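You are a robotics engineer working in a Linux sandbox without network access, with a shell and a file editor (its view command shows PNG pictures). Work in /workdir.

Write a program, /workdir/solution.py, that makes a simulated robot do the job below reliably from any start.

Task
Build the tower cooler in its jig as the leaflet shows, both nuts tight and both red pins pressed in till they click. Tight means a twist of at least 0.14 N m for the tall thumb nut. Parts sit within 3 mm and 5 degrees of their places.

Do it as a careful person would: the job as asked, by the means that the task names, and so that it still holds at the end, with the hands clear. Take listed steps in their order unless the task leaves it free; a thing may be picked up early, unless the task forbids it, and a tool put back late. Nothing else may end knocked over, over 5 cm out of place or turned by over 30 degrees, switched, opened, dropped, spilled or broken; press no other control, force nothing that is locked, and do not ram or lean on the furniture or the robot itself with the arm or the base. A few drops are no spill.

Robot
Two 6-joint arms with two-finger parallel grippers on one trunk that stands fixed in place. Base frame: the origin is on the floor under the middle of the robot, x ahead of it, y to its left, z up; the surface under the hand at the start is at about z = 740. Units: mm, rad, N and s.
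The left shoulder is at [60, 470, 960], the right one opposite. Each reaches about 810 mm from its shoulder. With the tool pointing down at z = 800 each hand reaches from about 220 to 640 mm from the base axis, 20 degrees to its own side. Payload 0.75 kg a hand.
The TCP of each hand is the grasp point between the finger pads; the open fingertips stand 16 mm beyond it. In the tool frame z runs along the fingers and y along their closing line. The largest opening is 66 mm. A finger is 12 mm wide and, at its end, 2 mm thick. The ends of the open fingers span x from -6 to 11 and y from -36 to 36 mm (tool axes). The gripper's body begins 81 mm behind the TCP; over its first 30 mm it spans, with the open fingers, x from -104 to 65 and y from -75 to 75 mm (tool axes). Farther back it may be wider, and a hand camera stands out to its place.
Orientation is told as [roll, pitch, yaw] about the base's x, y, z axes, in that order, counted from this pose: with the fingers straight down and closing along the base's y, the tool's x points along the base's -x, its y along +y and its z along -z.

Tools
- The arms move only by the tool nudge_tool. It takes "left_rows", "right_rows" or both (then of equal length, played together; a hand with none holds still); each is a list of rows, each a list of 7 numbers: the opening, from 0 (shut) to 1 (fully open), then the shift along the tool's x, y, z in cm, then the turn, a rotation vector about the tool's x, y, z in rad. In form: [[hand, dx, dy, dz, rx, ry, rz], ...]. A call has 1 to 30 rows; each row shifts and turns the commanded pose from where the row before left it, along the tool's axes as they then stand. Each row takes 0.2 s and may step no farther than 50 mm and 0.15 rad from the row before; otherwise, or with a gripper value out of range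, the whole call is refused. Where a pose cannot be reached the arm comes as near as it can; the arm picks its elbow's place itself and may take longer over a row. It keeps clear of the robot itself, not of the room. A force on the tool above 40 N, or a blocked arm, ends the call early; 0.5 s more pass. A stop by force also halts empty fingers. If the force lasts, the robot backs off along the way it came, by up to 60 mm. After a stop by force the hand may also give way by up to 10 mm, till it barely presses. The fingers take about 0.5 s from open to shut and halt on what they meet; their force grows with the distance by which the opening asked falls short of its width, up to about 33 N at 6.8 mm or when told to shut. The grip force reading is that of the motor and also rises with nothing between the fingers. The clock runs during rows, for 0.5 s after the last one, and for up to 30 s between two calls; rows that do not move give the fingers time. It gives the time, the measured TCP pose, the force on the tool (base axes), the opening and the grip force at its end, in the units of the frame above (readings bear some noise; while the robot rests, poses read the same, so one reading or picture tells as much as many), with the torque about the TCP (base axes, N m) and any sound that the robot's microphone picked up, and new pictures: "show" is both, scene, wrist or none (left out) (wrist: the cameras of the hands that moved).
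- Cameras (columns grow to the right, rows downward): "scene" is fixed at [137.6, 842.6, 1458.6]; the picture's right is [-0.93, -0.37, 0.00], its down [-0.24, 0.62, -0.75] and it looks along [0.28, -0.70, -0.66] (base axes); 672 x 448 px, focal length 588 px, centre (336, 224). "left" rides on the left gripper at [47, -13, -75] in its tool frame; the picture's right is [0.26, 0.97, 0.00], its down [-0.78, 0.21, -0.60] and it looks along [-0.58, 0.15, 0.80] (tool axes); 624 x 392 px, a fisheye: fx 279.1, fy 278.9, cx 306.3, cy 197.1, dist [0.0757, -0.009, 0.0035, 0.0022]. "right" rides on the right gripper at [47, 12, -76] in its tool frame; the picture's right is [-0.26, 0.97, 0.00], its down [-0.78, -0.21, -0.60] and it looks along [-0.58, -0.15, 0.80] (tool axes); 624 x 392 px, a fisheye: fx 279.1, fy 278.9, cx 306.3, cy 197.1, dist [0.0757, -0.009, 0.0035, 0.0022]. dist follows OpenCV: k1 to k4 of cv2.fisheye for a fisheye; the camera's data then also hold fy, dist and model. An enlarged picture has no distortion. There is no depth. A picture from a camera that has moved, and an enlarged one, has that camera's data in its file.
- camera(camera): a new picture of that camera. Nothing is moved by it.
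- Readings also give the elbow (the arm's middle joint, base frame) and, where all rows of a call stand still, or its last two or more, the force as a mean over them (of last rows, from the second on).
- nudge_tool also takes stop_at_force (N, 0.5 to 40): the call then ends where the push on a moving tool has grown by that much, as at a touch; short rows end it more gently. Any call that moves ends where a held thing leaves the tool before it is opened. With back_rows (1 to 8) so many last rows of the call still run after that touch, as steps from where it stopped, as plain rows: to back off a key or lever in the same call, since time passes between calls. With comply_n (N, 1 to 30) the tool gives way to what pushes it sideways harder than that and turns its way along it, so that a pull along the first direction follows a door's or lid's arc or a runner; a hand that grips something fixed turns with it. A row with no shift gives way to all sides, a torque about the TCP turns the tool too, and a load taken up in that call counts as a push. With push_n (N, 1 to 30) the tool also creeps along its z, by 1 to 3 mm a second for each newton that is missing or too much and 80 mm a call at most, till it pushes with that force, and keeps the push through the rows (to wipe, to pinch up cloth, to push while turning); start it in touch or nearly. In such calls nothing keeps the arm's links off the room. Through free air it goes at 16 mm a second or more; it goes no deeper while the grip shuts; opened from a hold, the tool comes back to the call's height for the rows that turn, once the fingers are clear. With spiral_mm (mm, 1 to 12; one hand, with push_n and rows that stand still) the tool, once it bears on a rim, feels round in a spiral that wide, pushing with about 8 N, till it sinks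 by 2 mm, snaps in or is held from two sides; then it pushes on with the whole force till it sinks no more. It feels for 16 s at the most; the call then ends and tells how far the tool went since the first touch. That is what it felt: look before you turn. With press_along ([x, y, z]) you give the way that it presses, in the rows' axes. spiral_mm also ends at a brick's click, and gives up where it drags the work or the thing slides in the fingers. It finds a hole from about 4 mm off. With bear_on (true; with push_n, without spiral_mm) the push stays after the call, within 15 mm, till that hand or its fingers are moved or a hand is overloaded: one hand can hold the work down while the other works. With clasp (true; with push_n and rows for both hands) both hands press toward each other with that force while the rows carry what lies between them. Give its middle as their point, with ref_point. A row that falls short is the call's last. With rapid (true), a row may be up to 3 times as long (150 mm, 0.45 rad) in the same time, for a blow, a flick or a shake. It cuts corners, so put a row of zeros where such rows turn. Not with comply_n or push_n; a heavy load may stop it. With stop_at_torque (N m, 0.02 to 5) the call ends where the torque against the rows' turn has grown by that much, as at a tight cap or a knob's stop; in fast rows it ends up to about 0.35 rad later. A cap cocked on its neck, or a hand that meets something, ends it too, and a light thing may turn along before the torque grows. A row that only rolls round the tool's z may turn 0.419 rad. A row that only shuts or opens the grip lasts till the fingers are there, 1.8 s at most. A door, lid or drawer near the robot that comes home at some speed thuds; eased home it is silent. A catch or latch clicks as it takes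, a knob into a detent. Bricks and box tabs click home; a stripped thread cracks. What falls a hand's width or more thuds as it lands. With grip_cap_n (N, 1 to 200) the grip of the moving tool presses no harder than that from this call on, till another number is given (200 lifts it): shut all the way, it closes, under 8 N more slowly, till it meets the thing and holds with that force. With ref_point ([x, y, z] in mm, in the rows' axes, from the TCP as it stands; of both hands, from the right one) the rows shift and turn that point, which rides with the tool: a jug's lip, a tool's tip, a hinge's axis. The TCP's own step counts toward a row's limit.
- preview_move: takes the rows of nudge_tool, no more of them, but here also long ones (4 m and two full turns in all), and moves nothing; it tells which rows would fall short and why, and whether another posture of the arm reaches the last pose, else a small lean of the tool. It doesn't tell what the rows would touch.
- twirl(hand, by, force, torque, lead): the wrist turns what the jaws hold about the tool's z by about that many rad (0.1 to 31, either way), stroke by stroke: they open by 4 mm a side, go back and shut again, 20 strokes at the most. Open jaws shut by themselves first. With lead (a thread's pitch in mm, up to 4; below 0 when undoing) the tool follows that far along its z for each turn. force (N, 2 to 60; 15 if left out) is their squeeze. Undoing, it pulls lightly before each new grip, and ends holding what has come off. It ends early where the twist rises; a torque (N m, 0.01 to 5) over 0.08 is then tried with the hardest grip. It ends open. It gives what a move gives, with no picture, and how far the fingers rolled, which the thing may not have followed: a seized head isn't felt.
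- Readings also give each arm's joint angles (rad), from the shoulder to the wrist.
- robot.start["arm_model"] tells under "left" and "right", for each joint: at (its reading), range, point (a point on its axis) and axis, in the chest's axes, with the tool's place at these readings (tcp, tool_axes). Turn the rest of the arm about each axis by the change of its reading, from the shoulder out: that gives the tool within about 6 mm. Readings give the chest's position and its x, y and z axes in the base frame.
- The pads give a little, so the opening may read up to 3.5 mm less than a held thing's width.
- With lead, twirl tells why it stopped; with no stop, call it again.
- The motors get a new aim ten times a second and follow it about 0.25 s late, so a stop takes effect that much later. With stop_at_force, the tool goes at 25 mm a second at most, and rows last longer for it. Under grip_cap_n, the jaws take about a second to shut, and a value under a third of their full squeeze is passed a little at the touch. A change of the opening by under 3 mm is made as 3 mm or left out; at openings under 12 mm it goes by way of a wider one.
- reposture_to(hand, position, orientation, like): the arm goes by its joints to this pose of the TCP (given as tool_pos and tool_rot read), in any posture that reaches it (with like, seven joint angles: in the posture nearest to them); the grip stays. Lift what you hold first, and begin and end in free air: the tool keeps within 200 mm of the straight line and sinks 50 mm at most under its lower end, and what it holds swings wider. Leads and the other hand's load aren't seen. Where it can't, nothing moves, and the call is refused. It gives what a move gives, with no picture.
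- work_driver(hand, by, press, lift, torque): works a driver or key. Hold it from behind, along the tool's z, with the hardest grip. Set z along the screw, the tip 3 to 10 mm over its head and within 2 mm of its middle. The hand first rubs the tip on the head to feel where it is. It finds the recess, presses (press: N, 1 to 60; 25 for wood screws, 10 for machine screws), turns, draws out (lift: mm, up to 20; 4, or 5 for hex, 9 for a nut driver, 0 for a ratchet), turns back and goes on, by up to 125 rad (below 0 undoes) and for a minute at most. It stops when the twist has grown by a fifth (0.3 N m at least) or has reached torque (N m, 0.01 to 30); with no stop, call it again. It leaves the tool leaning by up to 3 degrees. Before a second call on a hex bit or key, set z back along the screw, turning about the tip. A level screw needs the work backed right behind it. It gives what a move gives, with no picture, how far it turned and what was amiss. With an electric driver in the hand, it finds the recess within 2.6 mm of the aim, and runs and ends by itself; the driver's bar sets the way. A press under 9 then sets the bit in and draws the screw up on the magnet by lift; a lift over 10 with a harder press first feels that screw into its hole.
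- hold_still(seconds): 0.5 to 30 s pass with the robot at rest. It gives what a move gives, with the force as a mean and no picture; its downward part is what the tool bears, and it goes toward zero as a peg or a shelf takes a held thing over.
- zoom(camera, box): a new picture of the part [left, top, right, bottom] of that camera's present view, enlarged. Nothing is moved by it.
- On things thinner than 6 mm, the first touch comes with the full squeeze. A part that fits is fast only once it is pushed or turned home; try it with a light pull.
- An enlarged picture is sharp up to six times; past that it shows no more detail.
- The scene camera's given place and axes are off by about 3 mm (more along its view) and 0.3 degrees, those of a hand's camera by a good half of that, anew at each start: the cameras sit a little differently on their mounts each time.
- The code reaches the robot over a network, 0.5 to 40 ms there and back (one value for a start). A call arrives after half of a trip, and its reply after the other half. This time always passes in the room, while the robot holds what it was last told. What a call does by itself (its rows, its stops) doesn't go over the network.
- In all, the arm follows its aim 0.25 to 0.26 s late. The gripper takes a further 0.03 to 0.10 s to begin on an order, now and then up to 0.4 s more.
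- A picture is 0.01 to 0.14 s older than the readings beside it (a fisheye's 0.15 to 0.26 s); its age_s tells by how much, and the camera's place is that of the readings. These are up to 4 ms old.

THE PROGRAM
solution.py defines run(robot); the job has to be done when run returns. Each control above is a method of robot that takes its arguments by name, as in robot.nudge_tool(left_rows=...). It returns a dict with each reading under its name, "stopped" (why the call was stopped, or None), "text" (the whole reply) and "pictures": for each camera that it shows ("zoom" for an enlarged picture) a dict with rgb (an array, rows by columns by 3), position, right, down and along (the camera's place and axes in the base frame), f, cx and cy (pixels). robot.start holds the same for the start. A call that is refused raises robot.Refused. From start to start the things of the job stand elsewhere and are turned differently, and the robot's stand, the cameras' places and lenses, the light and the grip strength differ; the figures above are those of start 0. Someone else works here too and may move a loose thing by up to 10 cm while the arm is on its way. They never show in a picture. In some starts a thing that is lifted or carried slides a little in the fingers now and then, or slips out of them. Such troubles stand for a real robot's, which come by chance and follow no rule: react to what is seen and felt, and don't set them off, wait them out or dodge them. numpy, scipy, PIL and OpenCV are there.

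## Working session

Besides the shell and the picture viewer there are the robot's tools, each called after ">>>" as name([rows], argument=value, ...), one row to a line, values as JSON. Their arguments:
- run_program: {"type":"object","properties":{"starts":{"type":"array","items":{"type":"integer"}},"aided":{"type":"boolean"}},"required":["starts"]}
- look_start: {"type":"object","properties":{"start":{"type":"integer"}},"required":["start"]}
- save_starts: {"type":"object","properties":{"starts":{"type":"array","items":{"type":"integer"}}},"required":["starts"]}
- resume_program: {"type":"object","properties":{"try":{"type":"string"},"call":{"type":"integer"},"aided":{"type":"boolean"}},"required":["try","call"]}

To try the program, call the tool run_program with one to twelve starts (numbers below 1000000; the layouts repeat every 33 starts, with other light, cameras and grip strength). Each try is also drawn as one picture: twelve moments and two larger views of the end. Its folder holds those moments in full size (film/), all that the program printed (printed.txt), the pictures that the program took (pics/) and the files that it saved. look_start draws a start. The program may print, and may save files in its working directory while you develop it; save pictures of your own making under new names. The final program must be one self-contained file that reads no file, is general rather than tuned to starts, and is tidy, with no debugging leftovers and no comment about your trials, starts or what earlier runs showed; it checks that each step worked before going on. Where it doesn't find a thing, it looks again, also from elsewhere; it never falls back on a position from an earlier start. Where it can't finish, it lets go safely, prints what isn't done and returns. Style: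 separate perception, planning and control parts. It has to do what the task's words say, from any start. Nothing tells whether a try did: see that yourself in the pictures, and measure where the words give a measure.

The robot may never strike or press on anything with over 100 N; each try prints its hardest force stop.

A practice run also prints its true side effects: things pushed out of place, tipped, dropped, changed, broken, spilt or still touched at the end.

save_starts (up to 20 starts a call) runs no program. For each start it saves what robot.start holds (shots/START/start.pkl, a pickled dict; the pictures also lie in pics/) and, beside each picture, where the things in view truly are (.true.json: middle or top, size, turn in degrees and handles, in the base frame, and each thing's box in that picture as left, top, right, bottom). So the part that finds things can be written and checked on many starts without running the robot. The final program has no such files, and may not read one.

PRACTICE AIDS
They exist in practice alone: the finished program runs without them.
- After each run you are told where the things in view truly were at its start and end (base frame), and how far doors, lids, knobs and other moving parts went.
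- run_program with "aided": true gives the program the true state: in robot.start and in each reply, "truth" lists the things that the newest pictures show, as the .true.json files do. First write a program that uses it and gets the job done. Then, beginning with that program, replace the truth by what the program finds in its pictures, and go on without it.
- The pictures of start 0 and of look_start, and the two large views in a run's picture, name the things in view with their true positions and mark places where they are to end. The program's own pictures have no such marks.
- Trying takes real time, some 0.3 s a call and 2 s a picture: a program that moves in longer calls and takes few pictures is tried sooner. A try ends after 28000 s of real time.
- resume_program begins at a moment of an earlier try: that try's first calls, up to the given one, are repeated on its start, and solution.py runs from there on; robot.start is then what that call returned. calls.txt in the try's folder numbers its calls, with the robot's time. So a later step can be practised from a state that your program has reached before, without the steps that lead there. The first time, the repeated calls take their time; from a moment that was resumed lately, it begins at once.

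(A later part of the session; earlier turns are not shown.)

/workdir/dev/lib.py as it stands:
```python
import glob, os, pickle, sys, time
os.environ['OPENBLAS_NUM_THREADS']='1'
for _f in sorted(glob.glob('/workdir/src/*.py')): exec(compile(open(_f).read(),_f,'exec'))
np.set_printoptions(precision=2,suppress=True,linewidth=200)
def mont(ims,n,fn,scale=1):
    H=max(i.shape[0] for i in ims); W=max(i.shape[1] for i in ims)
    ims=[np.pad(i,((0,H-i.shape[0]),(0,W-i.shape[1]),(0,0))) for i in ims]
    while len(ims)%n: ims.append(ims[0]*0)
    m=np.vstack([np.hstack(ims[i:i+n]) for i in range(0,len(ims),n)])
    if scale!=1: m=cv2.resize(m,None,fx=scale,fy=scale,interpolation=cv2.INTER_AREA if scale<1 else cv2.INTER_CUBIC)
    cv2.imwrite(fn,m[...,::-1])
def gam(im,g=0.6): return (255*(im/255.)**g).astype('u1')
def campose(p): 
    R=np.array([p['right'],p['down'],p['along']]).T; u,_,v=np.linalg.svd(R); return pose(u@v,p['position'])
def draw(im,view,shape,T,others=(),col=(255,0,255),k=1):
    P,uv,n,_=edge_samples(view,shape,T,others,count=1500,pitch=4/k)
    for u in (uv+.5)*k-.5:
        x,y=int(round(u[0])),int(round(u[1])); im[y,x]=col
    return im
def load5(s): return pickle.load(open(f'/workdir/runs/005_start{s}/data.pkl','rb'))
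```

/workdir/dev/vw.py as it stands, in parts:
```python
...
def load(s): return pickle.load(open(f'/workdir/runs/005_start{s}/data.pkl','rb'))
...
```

View /workdir/start0/pics/000_scene.png

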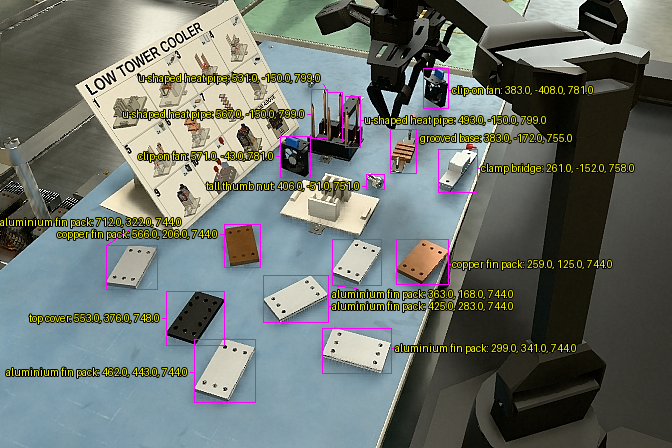

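View /workdir/v/leaf.png

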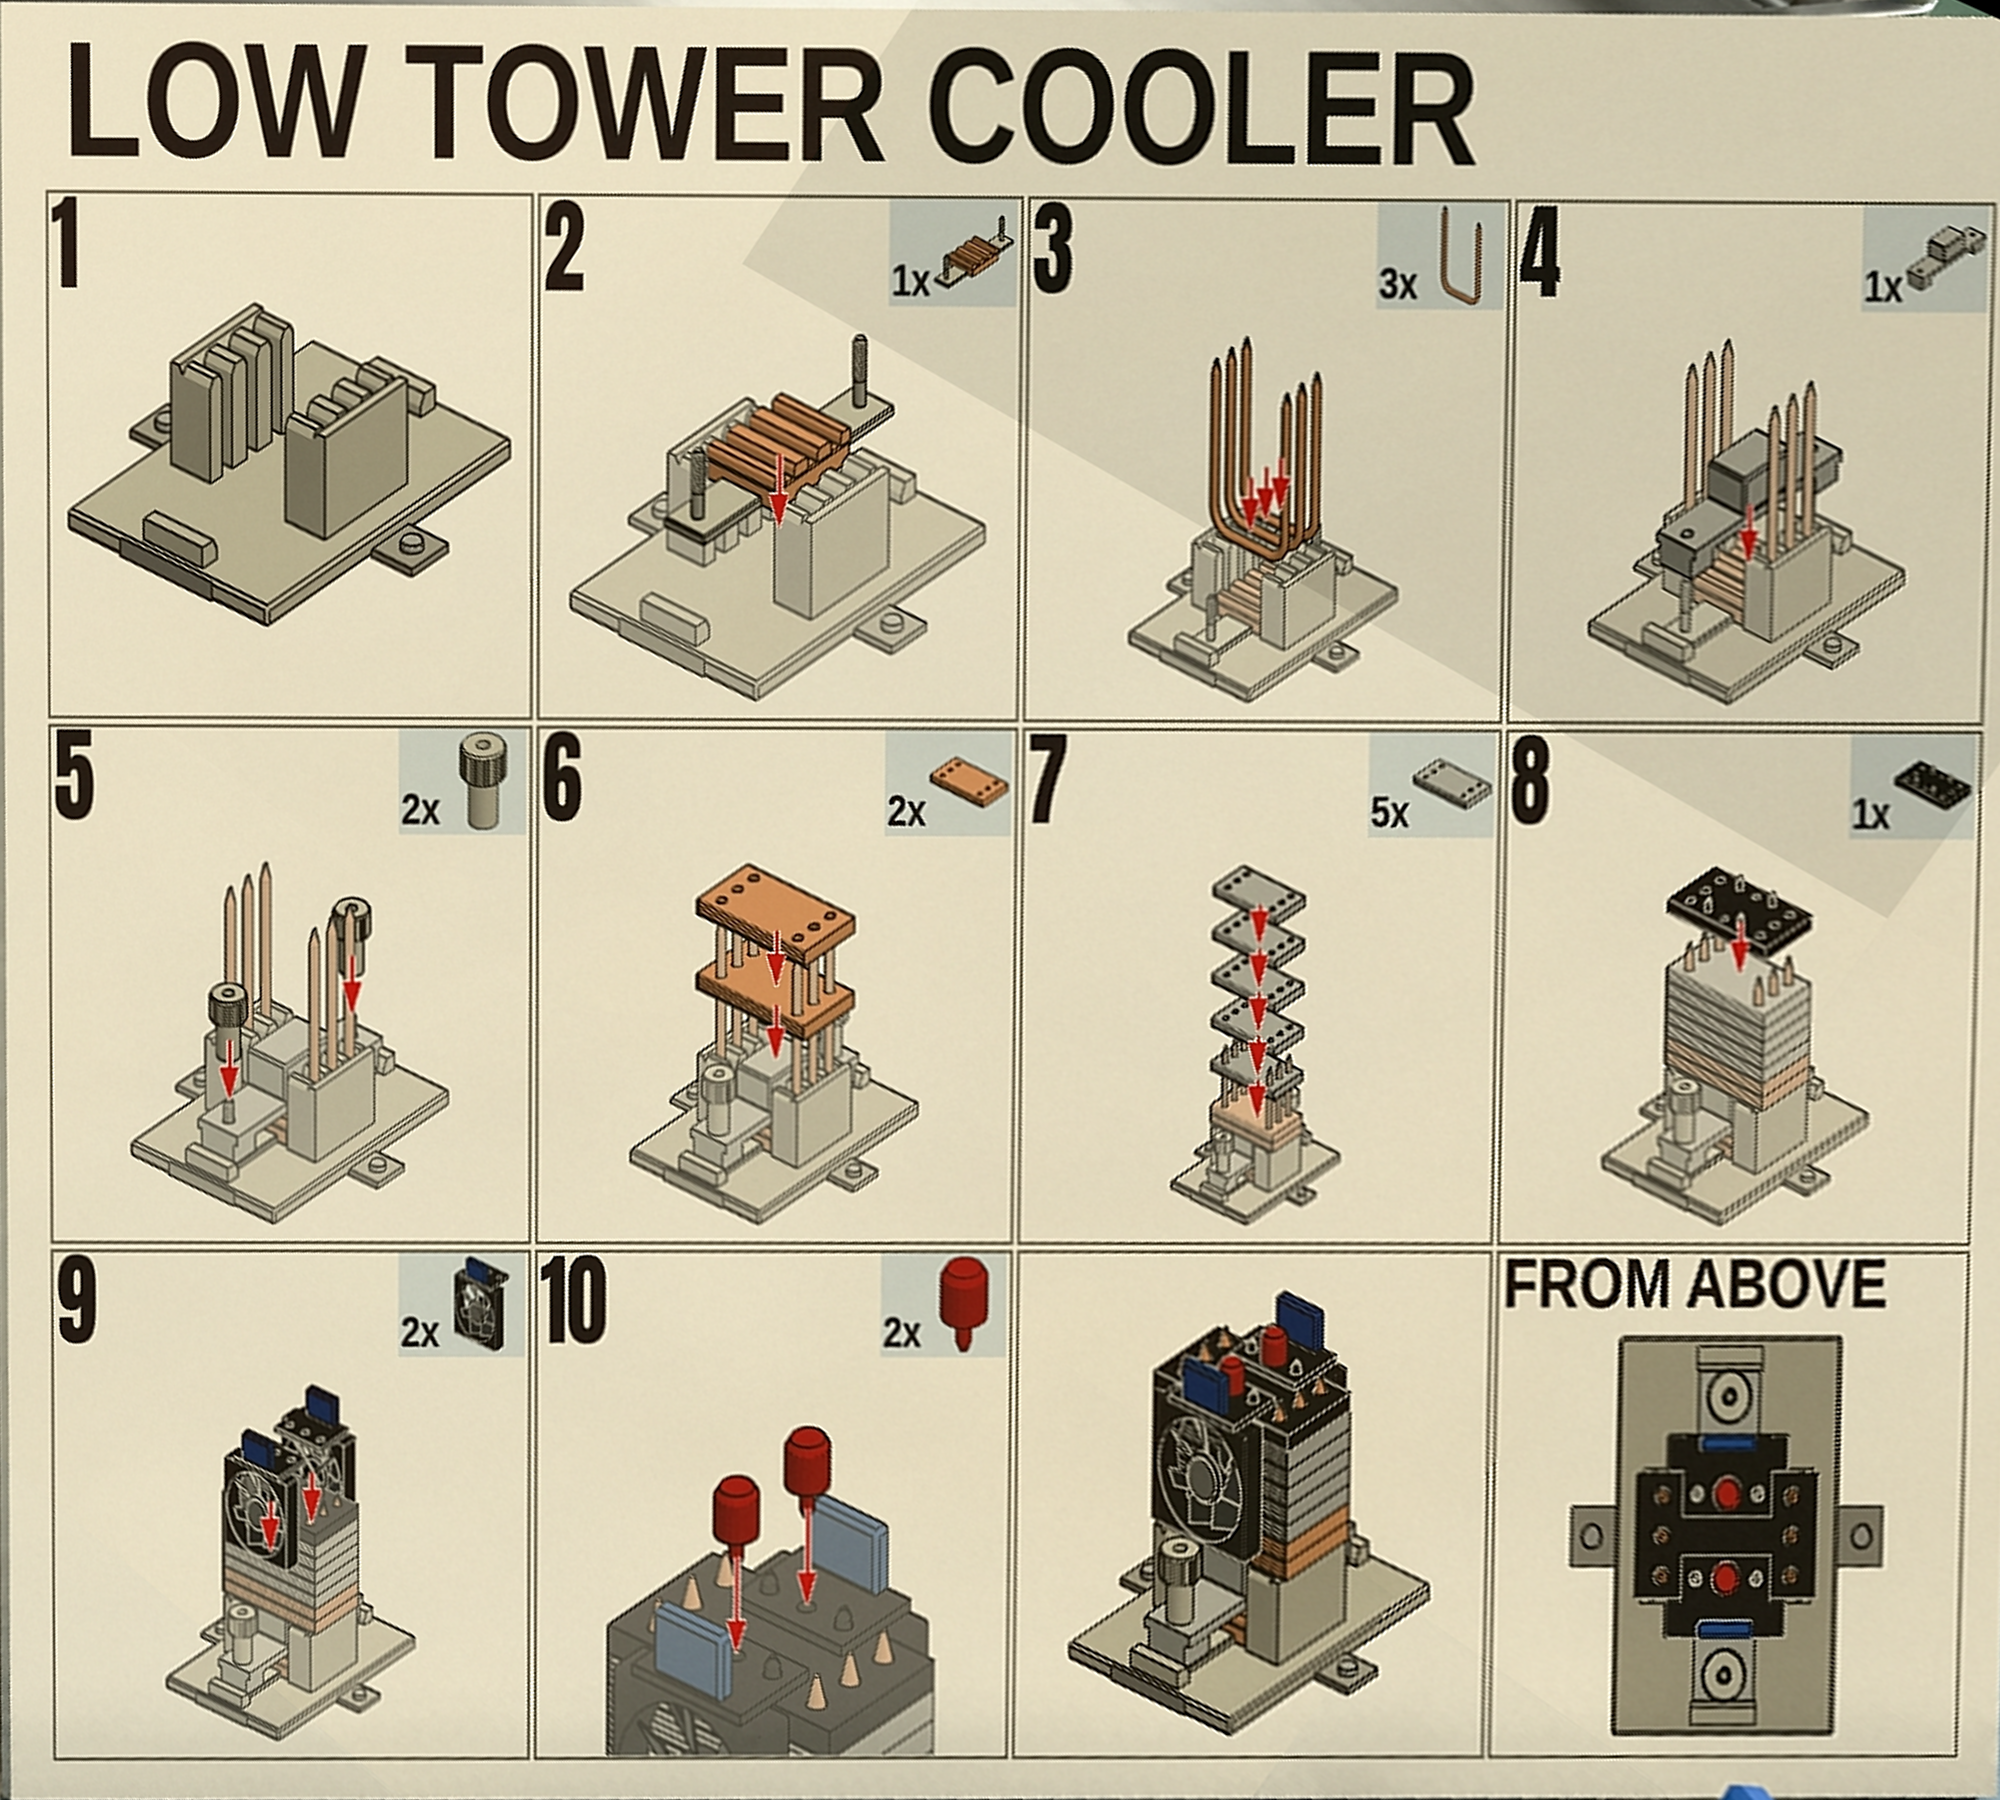

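```bash
cd /workdir && cat solution.py | tail -70; cat dev/kinfit.py; ls shots/0/pics; python3 -c "
import json
d=json.load(open('shots/0/pics/000_scene.true.json')) if __import__('os').path.exists('shots/0/pics/000_scene.true.json') else None
print(json.dumps(d)[:3000])"
```

```text
    t=np.atleast_2d(t); r=np.hypot(*t.T)+1e-9; th=np.arctan(r); k=p['dist']
    td=th*(1+k[0]*th**2+k[1]*th**4+k[2]*th**6+k[3]*th**8)
    return t*(td/r)[:,None]*[p['f'],p['fy']]+[p['cx'],p['cy']]
def strip(r): return {k:v for k,v in r.items() if k not in('pictures','text')}
def run(robot):
    t0=time.time()
    S=robot.start; data=[]; 
    truth={}
    for t in S['truth']: truth.setdefault(t['name'],[]).append(t)
    cam={}
    for h in SIDE:
        p=S['pictures'][h]; cam[h]=np.linalg.inv(readpose(S,h))@TT(np.array([p['right'],p['down'],p['along']]).T,p['position'])
    home={h:TT(rz(-1.0*-SIDE[h]*-1)@R0,[250,-SIDE[h]*560,1050]) for h in SIDE}
    for h in SIDE: rep(robot,h,home[h])
    sc=S['pictures']['scene']
    data.append(('scene',None,None,robot.camera(camera='scene')['pictures']['scene'],None))
    ry_=truth['u-shaped heat pipe'][1]['centre']
    jig=np.array([ry_[0]-70,ry_[1]+200,765.])
    def sczoom(P,half,tag):
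        v=np.array(P)-sc['position']; d=v@sc['along']; u=v@sc['right']/d*sc['f']+sc['cx']; w=v@sc['down']/d*sc['f']+sc['cy']; a=half/d*sc['f']
        b=[float(x) for x in (max(0,u-1.5*a),max(0,w-a),min(672,u+1.5*a),min(448,w+a))]
        return robot.zoom(camera='scene',box=b)['pictures']['zoom']
    def look(h,tag,P,yaw,tilt,hgt,half):
        T=TT(rz(yaw)@R0@ry(tilt),[0,0,0]); T[:3,3]=P-T[:3,:3]@[25,0,hgt]
        if ik(h,T) is None or T[2,3]<850: return False
        U=T.copy(); U[2,3]=max(U[2,3],900)
        try: rep(robot,h,T)
        except robot.Refused as e: print(tag,e); return False
        r=robot.hold_still(seconds=0.5)
        C=readpose(r,h)@cam[h]; v=C[:3,:3].T@(P-C[:3,3]); c=v[:2]/v[2]
        for hf in ([half/v[2]]+([1.0] if tag=='jig' else [])):
            px=fish(c+hf*np.array([[-1,0],[1,0],[0,-.3],[0,.3]]),S['pictures'][h])
            box=[float(x) for x in (max(0,px[0,0]),max(0,px[2,1]),min(624,px[1,0]),min(392,px[3,1]))]
            data.append((tag,h,strip(r),robot.zoom(camera=h,box=box)['pictures']['zoom'],box))
        return True
    def around(h,tag,P,half,n,hgt=150):
        P=np.array(P,float); s=SIDE[h]; az=np.arctan2(P[1]+470*s,P[0]-60); k=0
        for dy,tl in [(0,.5),(1.2,.5),(-1.2,.5),(2.6,-.5),(0,0),(-2,-.5),(.6,.8),(-.6,.8),(-2.6,-.9)]:
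            for sg in (1,):
                if k<n: k+=look(h,tag,P,az+dy,-tl,hgt+(40 if abs(tl)>.7 else 0),half)
        print(tag,k,round(time.time()-t0))
    around('left','jig',jig,115,5,190)
    around('left','cover',truth['top cover'][0]['centre'],70,3)
    around('left','cu',truth['copper fin pack'][1]['centre'],70,3)
    around('left','al',truth['aluminium fin pack'][1]['centre'],70,2)
    rep(robot,'left',home['left'])
    around('right','jig',jig,115,4,190)
    around('right','rack',np.array(ry_)+[0,0,-10],100,4,200)
    around('right','base',truth['grooved base'][0]['centre'],85,4,170)
    around('right','bridge',truth['clamp bridge'][0]['centre'],85,4,170)
    around('right','nut',truth['tall thumb nut'][0]['centre'],40,3,170)
    around('right','fan',truth['clip-on fan'][0]['centre'],70,5,170)
    around('right','block',np.array(ry_)+[25,-160,-50],75,2,170)
    # gripper against the table, seen by the scene camera
    for yaw,op in [(0,1),(1.57,1),(-1.57,1),(0.8,1),(0,0),(1.57,0.33)]:
        P=np.array([400,-380,950.]) if sc['position'][1]<0 else np.array([400,380,950.])
        h='right' if P[1]<0 else 'left'
        if h=='left': rep(robot,'right',home['right'])
        v=P+[0,0,50]-sc['position']; v/=np.linalg.norm(v)
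        z=np.array([0,0,-1.]); z=z-v*(z@v); z/=np.linalg.norm(z)
        R=np.array([-v,np.cross(z,-v),z]).T@rz(yaw)
        T=TT(R,P)
        if ik(h,T) is None: T=TT(R@rz(np.pi),P)
        if ik(h,T) is None: print('no',yaw); continue
        try: rep(robot,h,T)
        except robot.Refused as e: print(e); continue
        r=robot.nudge_tool(**{h+'_rows':[[op,0,0,0,0,0,0]]*3})
        data.append(('grip',h,strip(r),sczoom(P-R[:,2]*70,110,'grip'),None))
    pickle.dump((strip(S),S['pictures'],data),open('data.pkl','wb'))
    print('done',time.time()-t0)
from lib import *
import kin0
from scipy.optimize import least_squares
O=[]
for tag in 'jig cu al cover base bridge fan rack block'.split():
    p,obs=pickle.load(open(f'fit_{tag}.pkl','rb'))
    for o in obs:
        if o['score']>.5 and tag not in('rack','block','cu'): o['tag']=tag; O.append(o)
for s in (0,1,7):
  S0,P0,D=load5(s)
  for h in ('left','right'):
    L=[o for o in O if o['s']==s and o['h']==h]
    mount=inv(kin0.readpose(S0,h))@campose(P0[h])
    tags=sorted({o['tag'] for o in L})
    for o in L:
        o['C']=campose(D[o['i']][3]); o['q']=np.delete(o['r'][h+'_joint angles'],2); o['tool']=o['C']@inv(mount)
        o['q']=kin0.ik(h,o['tool']) if kin0.ik(h,o['tool']) is not None else o['q']
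        W=o['C']@o['T']; o['W']=W
    if s==0:
        print(h,mount)
        for o in L: print(o['tag'],o['W'][:3,3],np.degrees(Rotation.from_matrix(o['W'][:3,:3]).as_euler('xyz')),o['q'])
    x0=[]
    for t in tags:
        W=[o['W'] for o in L if o['tag']==t][0]; x0+=[W[0,3],W[1,3],np.arctan2(W[1,0],W[0,0])]
    def grav(q):
        # gravity torque shapes
        a=q[1]; b=q[1]+q[2]; T=kin0.fk(h,q); sgn=kin0.SIDE[h]
        A=rot_z(sgn*q[0]); B=A@rot_y(b); Cc=B@rot_z(sgn*q[3]); z=T[:3,2]
        tq=np.cross(z,[0,0,-1.])
        return np.array([np.sin(a+.2),np.sin(b),np.sin(b),tq@B[:,2]*sgn,tq@Cc[:,1],np.cross(-T[:3,0],[0,0,-1.])@z*sgn])
    for name,nm in (('offs',0),('offs+mount',1),('+grav',2)):
        def res(x):
            r=[]
            for o in L:
                k=tags.index(o['tag']); a=x[18+3*k:21+3*k]; W=pose(rot_z(a[2]),(a[0],a[1],740+(o['tag']=='jig')))
                g=grav(o['q']); dq=x[:6]+(nm>1)*np.r_[0,x[12]*g[0]+x[13]*g[1],x[14]*g[2],x[15]*g[3],x[16]*g[4],x[17]*g[5]]
                C=kin0.fk(h,o['q']+dq)@mount@step(x[6:12]*(nm>0))
                tl=C@inv(mount)
                e=gap(tl,W@inv(o['T'])@inv(mount)); e=np.r_[gap(W,C@o['T'])[:3],e[3:]]
                r+=list(e[:3])+list(np.degrees(e[3:])*2)
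            return np.r_[r,x[:6]/.1,x[6:9]/2,x[9:12]/.005,x[12:18]/.05]
        sol=least_squares(res,np.r_[np.zeros(18),x0],loss='soft_l1'); r=sol.fun[:-18].reshape(-1,6)
        print(s,h,name,'rms',np.sqrt((r**2).mean(0))/[1,1,1,2,2,2],'off',np.degrees(sol.x[:6]),'mnt',sol.x[6:9],np.degrees(sol.x[9:12]),'g',np.degrees(sol.x[12:18]))
    print(tags,sol.x[18:].reshape(-1,3)[:,:2].ravel())
000_left.json
000_left.png
000_left.true.json
000_right.json
000_right.png
000_right.true.json
000_scene.json
000_scene.png
000_scene.true.json
{"time_s": 0.0, "things": [{"name": "grooved base", "centre": [383.0, -172.0, 755.0], "size": [40.0, 132.0, 31.0], "yaw": -176.0, "tilt": 0, "foot_top_z": [740.0, 771.0], "box": [390, 129, 416, 173]}, {"name": "u-shaped heat pipe", "centre": [493.0, -150.0, 799.0], "size": [72.0, 6.0, 109.0], "yaw": -90.0, "tilt": 1, "foot_top_z": [744.0, 853.0], "box": [345, 96, 360, 147]}, {"name": "u-shaped heat pipe", "centre": [531.0, -150.0, 799.0], "size": [72.0, 6.0, 109.0], "yaw": -90.0, "tilt": 1, "foot_top_z": [744.0, 853.0], "box": [327, 92, 342, 141]}, {"name": "u-shaped heat pipe", "centre": [567.0, -150.0, 799.0], "size": [72.0, 6.0, 109.0], "yaw": -90.0, "tilt": 1, "foot_top_z": [744.0, 853.0], "box": [311, 89, 327, 138]}, {"name": "clamp bridge", "centre": [261.0, -152.0, 758.0], "size": [30.0, 132.0, 36.0], "yaw": -10.0, "tilt": 0, "foot_top_z": [740.0, 776.0], "box": [438, 149, 477, 192]}, {"name": "copper fin pack", "centre": [566.0, 206.0, 744.0], "size": [90.0, 50.0, 9.0], "yaw": 126.0, "tilt": 0, "foot_top_z": [740.0, 749.0], "box": [224, 224, 260, 267]}, {"name": "copper fin pack", "centre": [259.0, 125.0, 744.0], "size": [90.0, 50.0, 9.0], "yaw": 76.0, "tilt": 0, "foot_top_z": [740.0, 749.0], "box": [396, 239, 448, 284]}, {"name": "aluminium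 fin pack", "centre": [462.0, 443.0, 744.0], "size": [90.0, 50.0, 9.0], "yaw": -86.0, "tilt": 0, "foot_top_z": [740.0, 749.0], "box": [194, 339, 255, 402]}, {"name": "aluminium fin pack", "centre": [363.0, 168.0, 744.0], "size": [90.0, 50.0, 9.0], "yaw": -95.0, "tilt": 0, "foot_top_z": [740.0, 749.0], "box": [332, 239, 381, 285]}, {"name": "aluminium fin pack", "centre": [299.0, 341.0, 744.0], "size": [90.0, 50.0, 9.0], "yaw": -177.0, "tilt": 0, "foot_top_z": [740.0, 749.0], "box": [322, 328, 391, 373]}, {"name": "aluminium fin pack", "centre": [425.0, 283.0, 744.0], "size": [90.0, 50.0, 9.0], "yaw": 57.0, "tilt": 0, "foot_top_z": [740.0, 749.0], "box": [263, 275, 328, 322]}, {"name": "aluminium fin pack", "centre": [712.0, 322.0, 744.0], "size": [90.0, 50.0, 9.0], "yaw": 103.0, "tilt": 0, "foot_top_z": [740.0, 749.0], "box": [106, 245, 157, 289]}, {"name": "top cover", "centre": [553.0, 376.0, 748.0], "size": [90.0, 50.0, 16.0], "yaw": -88.0, "tilt": 0, "foot_top_z": [740.0, 756.0], "box": [166, 291, 224, 345]}, {"name": "clip-on fan", "centre": [383.0, -408.0, 781.0], "size": [60.0, 33.0, 82.0], "yaw": -33.0, "tilt": 0, "foot_top_z": [740.0, 822.0], "box": [423, 68, 448, 108]}, {"name": "clip-on fan", "centre": [571.0, -43.0, 781.0], "size": [60.0, 33.0, 82.0], "yaw": 170.0, "tilt": 0, "foot_top_z": [740.0, 822.0], "box": [280, 136, 310, 177]}, {"name": "tall thumb nut", "centre": [406.0, -51.0, 751.0], "size": [22.0, 22.0, 33.0], "yaw": -26.0, "tilt": 90, "foot_top_z": [740.0, 762.0], "box": [366, 174, 384, 189]}]}
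```

```bash
cd /workdir/dev && cat > t1.py <<'E'
from lib import *
S,P,D=load5(0)
print([(i,d[0],d[1],round(d[3]['f'])) for i,d in enumerate(D)])
ims=[gam(d[3]['rgb'],.5) for d in D if d[0]=='jig' and d[3]['f']<450]
g=[gam(d[3]['rgb'],.5) for d in D if d[0]=='grip']
mont([ims[0],ims[-1],g[0],g[1]],2,'../v/a.png')
E
python3 t1.py
```

```text
[(0, 'scene', None, 588), (1, 'jig', 'left', 596), (2, 'jig', 'left', 278), (3, 'jig', 'left', 574), (4, 'jig', 'left', 280), (5, 'jig', 'left', 577), (6, 'jig', 'left', 279), (7, 'jig', 'left', 526), (8, 'jig', 'left', 288), (9, 'jig', 'left', 563), (10, 'jig', 'left', 282), (11, 'cover', 'left', 840), (12, 'cover', 'left', 826), (13, 'cover', 'left', 836), (14, 'cu', 'left', 846), (15, 'cu', 'left', 827), (16, 'cu', 'left', 838), (17, 'al', 'left', 846), (18, 'al', 'left', 830), (19, 'jig', 'right', 593), (20, 'jig', 'right', 278), (21, 'jig', 'right', 571), (22, 'jig', 'right', 283), (23, 'jig', 'right', 681), (24, 'jig', 'right', 276), (25, 'jig', 'right', 677), (26, 'jig', 'right', 276), (27, 'rack', 'right', 695), (28, 'rack', 'right', 698), (29, 'rack', 'right', 690), (30, 'rack', 'right', 631), (31, 'base', 'right', 747), (32, 'base', 'right', 743), (33, 'base', 'right', 736), (34, 'base', 'right', 695), (35, 'bridge', 'right', 752), (36, 'bridge', 'right', 743), (37, 'bridge', 'right', 736), (38, 'bridge', 'right', 709), (39, 'nut', 'right', 1653), (40, 'nut', 'right', 1607), (41, 'nut', 'right', 1594), (42, 'fan', 'right', 919), (43, 'fan', 'right', 910), (44, 'fan', 'right', 902), (45, 'fan', 'right', 883), (46, 'fan', 'right', 909), (47, 'block', 'right', 854), (48, 'block', 'right', 845), (49, 'grip', 'left', 1486), (50, 'grip', 'left', 1486), (51, 'grip', 'left', 1486), (52, 'grip', 'left', 1486), (53, 'grip', 'left',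 1486), (54, 'grip', 'left', 1486)]
```

View /workdir/v/a.png

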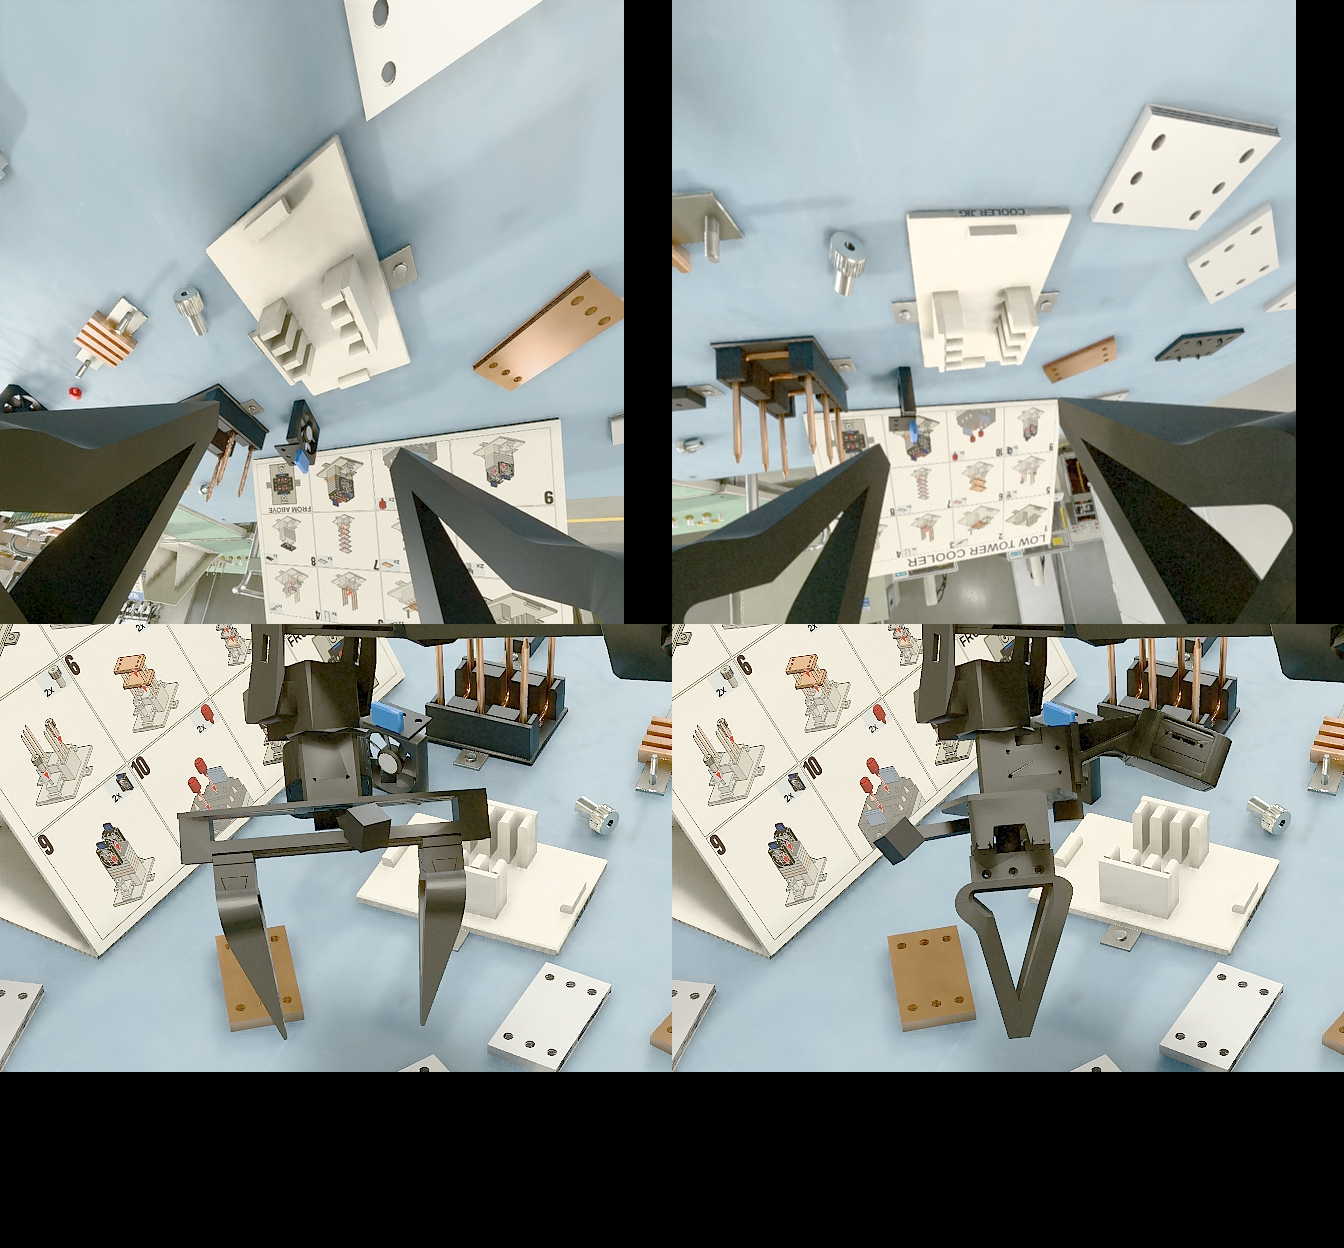

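```bash
cd /workdir/dev && cat > t1.py <<'E'
from lib import *
import json
for s in range(20):
    S=pickle.load(open(f'../shots/{s}/start.pkl','rb'))
    if s==0: print([k for k in S], S['arm_model']['left'], {k:v for k,v in S['pictures']['left'].items() if k!='rgb'}, S['left_tool_rot'],S['left_tool_pos'])
    T=json.load(open(f'../shots/{s}/pics/000_scene.true.json'))['things']
    print(s,S['chest position'],S['chest axes'][0],min(t['foot_top_z'][0] for t in T),S['left_tool_pos'],S['right_tool_pos'],round(S['pictures']['left']['f']))
E
python3 t1.py; cat ../runs/005_start0/calls.txt | head -12
```

```text
['stopped', 'text', 't', 'left_tool_pos', 'left_tool_rot', 'left_force', 'left_torque', 'left_width', 'left_grasp_force', 'left_joint angles', 'left_elbow', 'right_tool_pos', 'right_tool_rot', 'right_force', 'right_torque', 'right_width', 'right_grasp_force', 'right_joint angles', 'right_elbow', 'chest position', 'chest axes', 'pictures', 'arm_model'] {'at': [0.89256, 0.22497, 0.00017, 1.35071, -0.00017, 1.58005, 0.89082], 'range': [[-3.05433, 3.05433], [-1.81514, 1.22173], [0.0, 0.0], [0.03491, 3.10669], [-3.05433, 3.05433], [-1.8326, 2.19911], [-3.05433, 3.05433]], 'point': [[60.0, 470.0, -48.0], [60.0, 470.0, 0.0], [60.0, 470.0, 0.0], [138.4, 372.7, 279.2], [263.9, 216.9, 278.2], [326.6, 139.1, 277.7], [325.7, 140.3, 172.9]], 'axis': [[0.0, 0.0, -1.0], [0.7787, 0.6274, 0.0], [0.0, 0.0, 0.0], [0.7787, 0.6274, 0.0], [-0.6274, 0.7787, 0.005], [0.7787, 0.6274, 0.0002], [0.0088, -0.0113, 0.9999]], 'slides': [False, False, False, False, False, False, False], 'tcp': [325.0, 141.3, 77.9], 'tool_axes': [[-1.0, 0.0009, 0.008], [0.0009, 0.9999, 0.0113], [-0.008, 0.0113, -0.9999]]} {'position': array([ 278.7,  128.1, 1113.3]), 'right': array([-0.26,  0.97,  0.01]), 'down': array([0.78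, 0.2 , 0.59]), 'along': array([ 0.57,  0.16, -0.8 ]), 'f': 279.1, 'cx': 306.3, 'cy': 197.1, 'fy': 278.9, 'dist': array([ 0.08, -0.01,  0.  ,  0.  ]), 'model': 'fisheye', 'age_s': 0.25} [0.011, 0.008, -0.002] [324.9, 141.3, 1037.9]
0 [0.1, -0.0, 960.0] [1.0, -0.0002, 0.0] 740.0 [324.9, 141.3, 1037.9] [332.7, -121.2, 988.9] 279
1 [0.1, -0.1, 960.1] [1.0, -0.0002, 0.0] 740.0 [286.2, 46.8, 1056.9] [397.4, -260.6, 1056.4] 279
2 [-0.1, -0.2, 960.0] [1.0, 0.0, 0.0] 740.0 [353.8, 4.5, 966.2] [334.9, -317.5, 1044.8] 279
3 [0.0, 0.1, 960.0] [1.0, 0.0, 0.0] 737.0 [347.0, 234.3, 1077.4] [347.8, -65.8, 967.5] 279
4 [-0.0, -0.2, 960.0] [1.0, -0.0002, 0.0] 740.0 [270.0, 107.4, 1075.7] [358.2, -216.2, 1058.7] 279
5 [-0.0, -0.0, 960.1] [1.0, -0.0002, 0.0] 740.0 [285.2, 51.7, 1052.9] [352.5, -224.4, 1046.4] 279
6 [-0.1, -0.1, 960.1] [1.0, -0.0002, 0.0] 740.0 [322.7, 145.5, 1023.2] [328.2, -132.3, 1002.7] 279
7 [-0.1, 0.0, 960.0] [1.0, 0.0, 0.0] 740.0 [399.9, 122.6, 967.6] [320.1, -151.6, 1015.2] 279
8 [-0.1, 0.0, 959.8] [1.0, -0.0002, 0.0] 740.0 [284.7, 54.2, 1052.8] [390.4, -309.7, 1034.1] 279
9 [0.1, 0.1, 960.1] [1.0, -0.0002, 0.0] 740.0 [351.3, 43.0, 967.3] [356.1, -219.9, 1041.3] 279
10 [0.0, 0.0, 960.0] [1.0, 0.0, 0.0] 740.0 [349.2, 60.1, 1014.5] [431.6, -312.7, 1005.4] 279
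11 [0.2, -0.1, 960.2] [1.0, 0.0, 0.0] 740.0 [351.1, 45.0, 999.5] [396.1, -353.2, 1054.8] 279
12 [-0.0, 0.2, 960.1] [1.0, -0.0002, 0.0] 740.0 [347.6, 64.7, 967.6] [424.6, -307.0, 1059.0] 279
13 [0.0, 0.0, 960.0] [1.0, -0.0002, 0.0] 740.0 [278.8, 79.7, 1090.6] [312.5, -167.2, 1071.2] 279
14 [-0.2, -0.2, 959.9] [1.0, -0.0002, 0.0] 740.0 [354.0, 15.0, 965.7] [369.0, -399.8, 1083.3] 279
15 [0.0, 0.0, 960.0] [1.0, 0.0, 0.0] 740.0 [349.4, 58.6, 1024.9] [353.6, -223.9, 1065.9] 279
16 [0.1, 0.1, 960.0] [1.0, -0.0002, 0.0] 740.0 [376.3, 182.9, 996.3] [320.1, -151.9, 1052.2] 279
17 [-0.0, 0.0, 960.0] [1.0, -0.0002, 0.0] 740.0 [317.5, 157.6, 1073.3] [330.4, -126.5, 1000.1] 279
18 [-0.1, 0.1, 960.0] [1.0, -0.0002, 0.0] 740.0 [277.2, 87.1, 1079.8] [310.4, -170.9, 1069.3] 279
19 [0.0, 0.0, 960.1] [1.0, -0.0002, 0.0] 740.0 [344.4, 81.2, 967.4] [300.9, -186.6, 1081.8] 279
1 2.2 s reposture_to
2 4.5 s reposture_to
3 4.5 s camera
4 6.6 s reposture_to
5 7.6 s hold_still
6 7.6 s zoom
7 7.7 s zoom
8 9.5 s reposture_to
9 10.6 s hold_still
10 10.6 s zoom
11 10.6 s zoom
12 13.6 s reposture_to
```

```bash
cd /workdir/dev && python3 - <<'E'
import pickle
for t in 'jig cu al cover base bridge fan nut rack block'.split():
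    p,obs=pickle.load(open(f'fit_{t}.pkl','rb'))
    print(t,{k:round(float(v),1) for k,v in p.items()})
E
cat > t1.py <<'E'
from lib import *
S,P,D=load5(0)
mont([gam(D[i][3]['rgb'],.6) for i in (21,28,32,36,43,47)],3,'../v/a.png',.8)
E
python3 t1.py
```

```text
jig {'px': 80.0, 'py': 55.1, 'p0': -0.6, 'p1': 4.3, 's0': 66.2, 's1': 76.1, 'sz': 13.7, 'sc': 2.8, 'sd': 7.5, 'sy': 16.1, 'w0': 35.5, 'w1': 42.1, 'wz': 44.8, 'wc': 1.6, 'wd': 4.4, 'wx': 27.1, 'tc': 1.7, 'td': 2.9, 'g': 3.2, 't0': 20.5, 'bx': 11.6, 'by': 76.7, 'bz': 0.2}
cu {'x': 25.0, 'z': 8.1, 'hx': 16.0, 'hy': 32.2, 'r': 3.2}
al {'x': 25.0, 'z': 8.3, 'hx': 16.0, 'hy': 32.0, 'r': 3.3}
cover {'x': 24.9, 'z': 7.9, 'hx': 16.0, 'hy': 32.1, 'r': 3.5, 'qx': 17.0, 'qy': 15.0, 'qr': 2.8, 'pr': 2.5, 'z1': 13.0}
base {'cx': 25.3, 'cz': 9.2, 'sy': 11.5, 'sz': 3.5, 'stx': 56.2, 'r': 2.7, 'g': 3.1, 'rz': 14.2, 'c': 1.0, 'd': 2.8}
bridge {'y': 14.8, 'z0': 10.6, 'z1': 15.4, 'f0': 46.0, 'f1': 66.0, 'fy': 11.9, 'hx': 56.0, 'r': 3.6, 'bx': 20.9, 'by': 14.0, 'bz': 35.6}
fan {'t': 7.4, 'z0': 60.0, 'lx': 25.9, 'l1': 7.4, 'ly': 22.3, 'z1': 60.6, 'z2': 63.7, 'n0': -7.5, 'b0': 0.5, 'b1': 7.4, 'by': 14.0, 'bz': 81.4, 'hx': 16.5, 'hy': 15.2, 'r': 2.9, 'R': 28.2}
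nut {'z': 19.3, 'r': 6.8, 'R': 10.7, 'h': 3.2}
rack {'px': 49.8, 'py': 45.0, 'pz': 4.0, 'wx': 46.8, 'w0': 35.6, 'w1': 42.0, 'wz': 35.7, 'by': 66.7, 'g': 4.4, 't0': 20.5, 'tz': 35.7, 'x0': -37.0, 'x1': 1.0, 'x2': 37.0, 'z': 101.2, 'b': 11.2, 'y': 32.0, 'r': 2.7, 'top': 108.9, 'tr': 0.7}
block {'x': 12.5, 'y': 38.8, 'z': 15.5, 'hy': 21.4, 'r': 3.0, 'by': 60.0}
```

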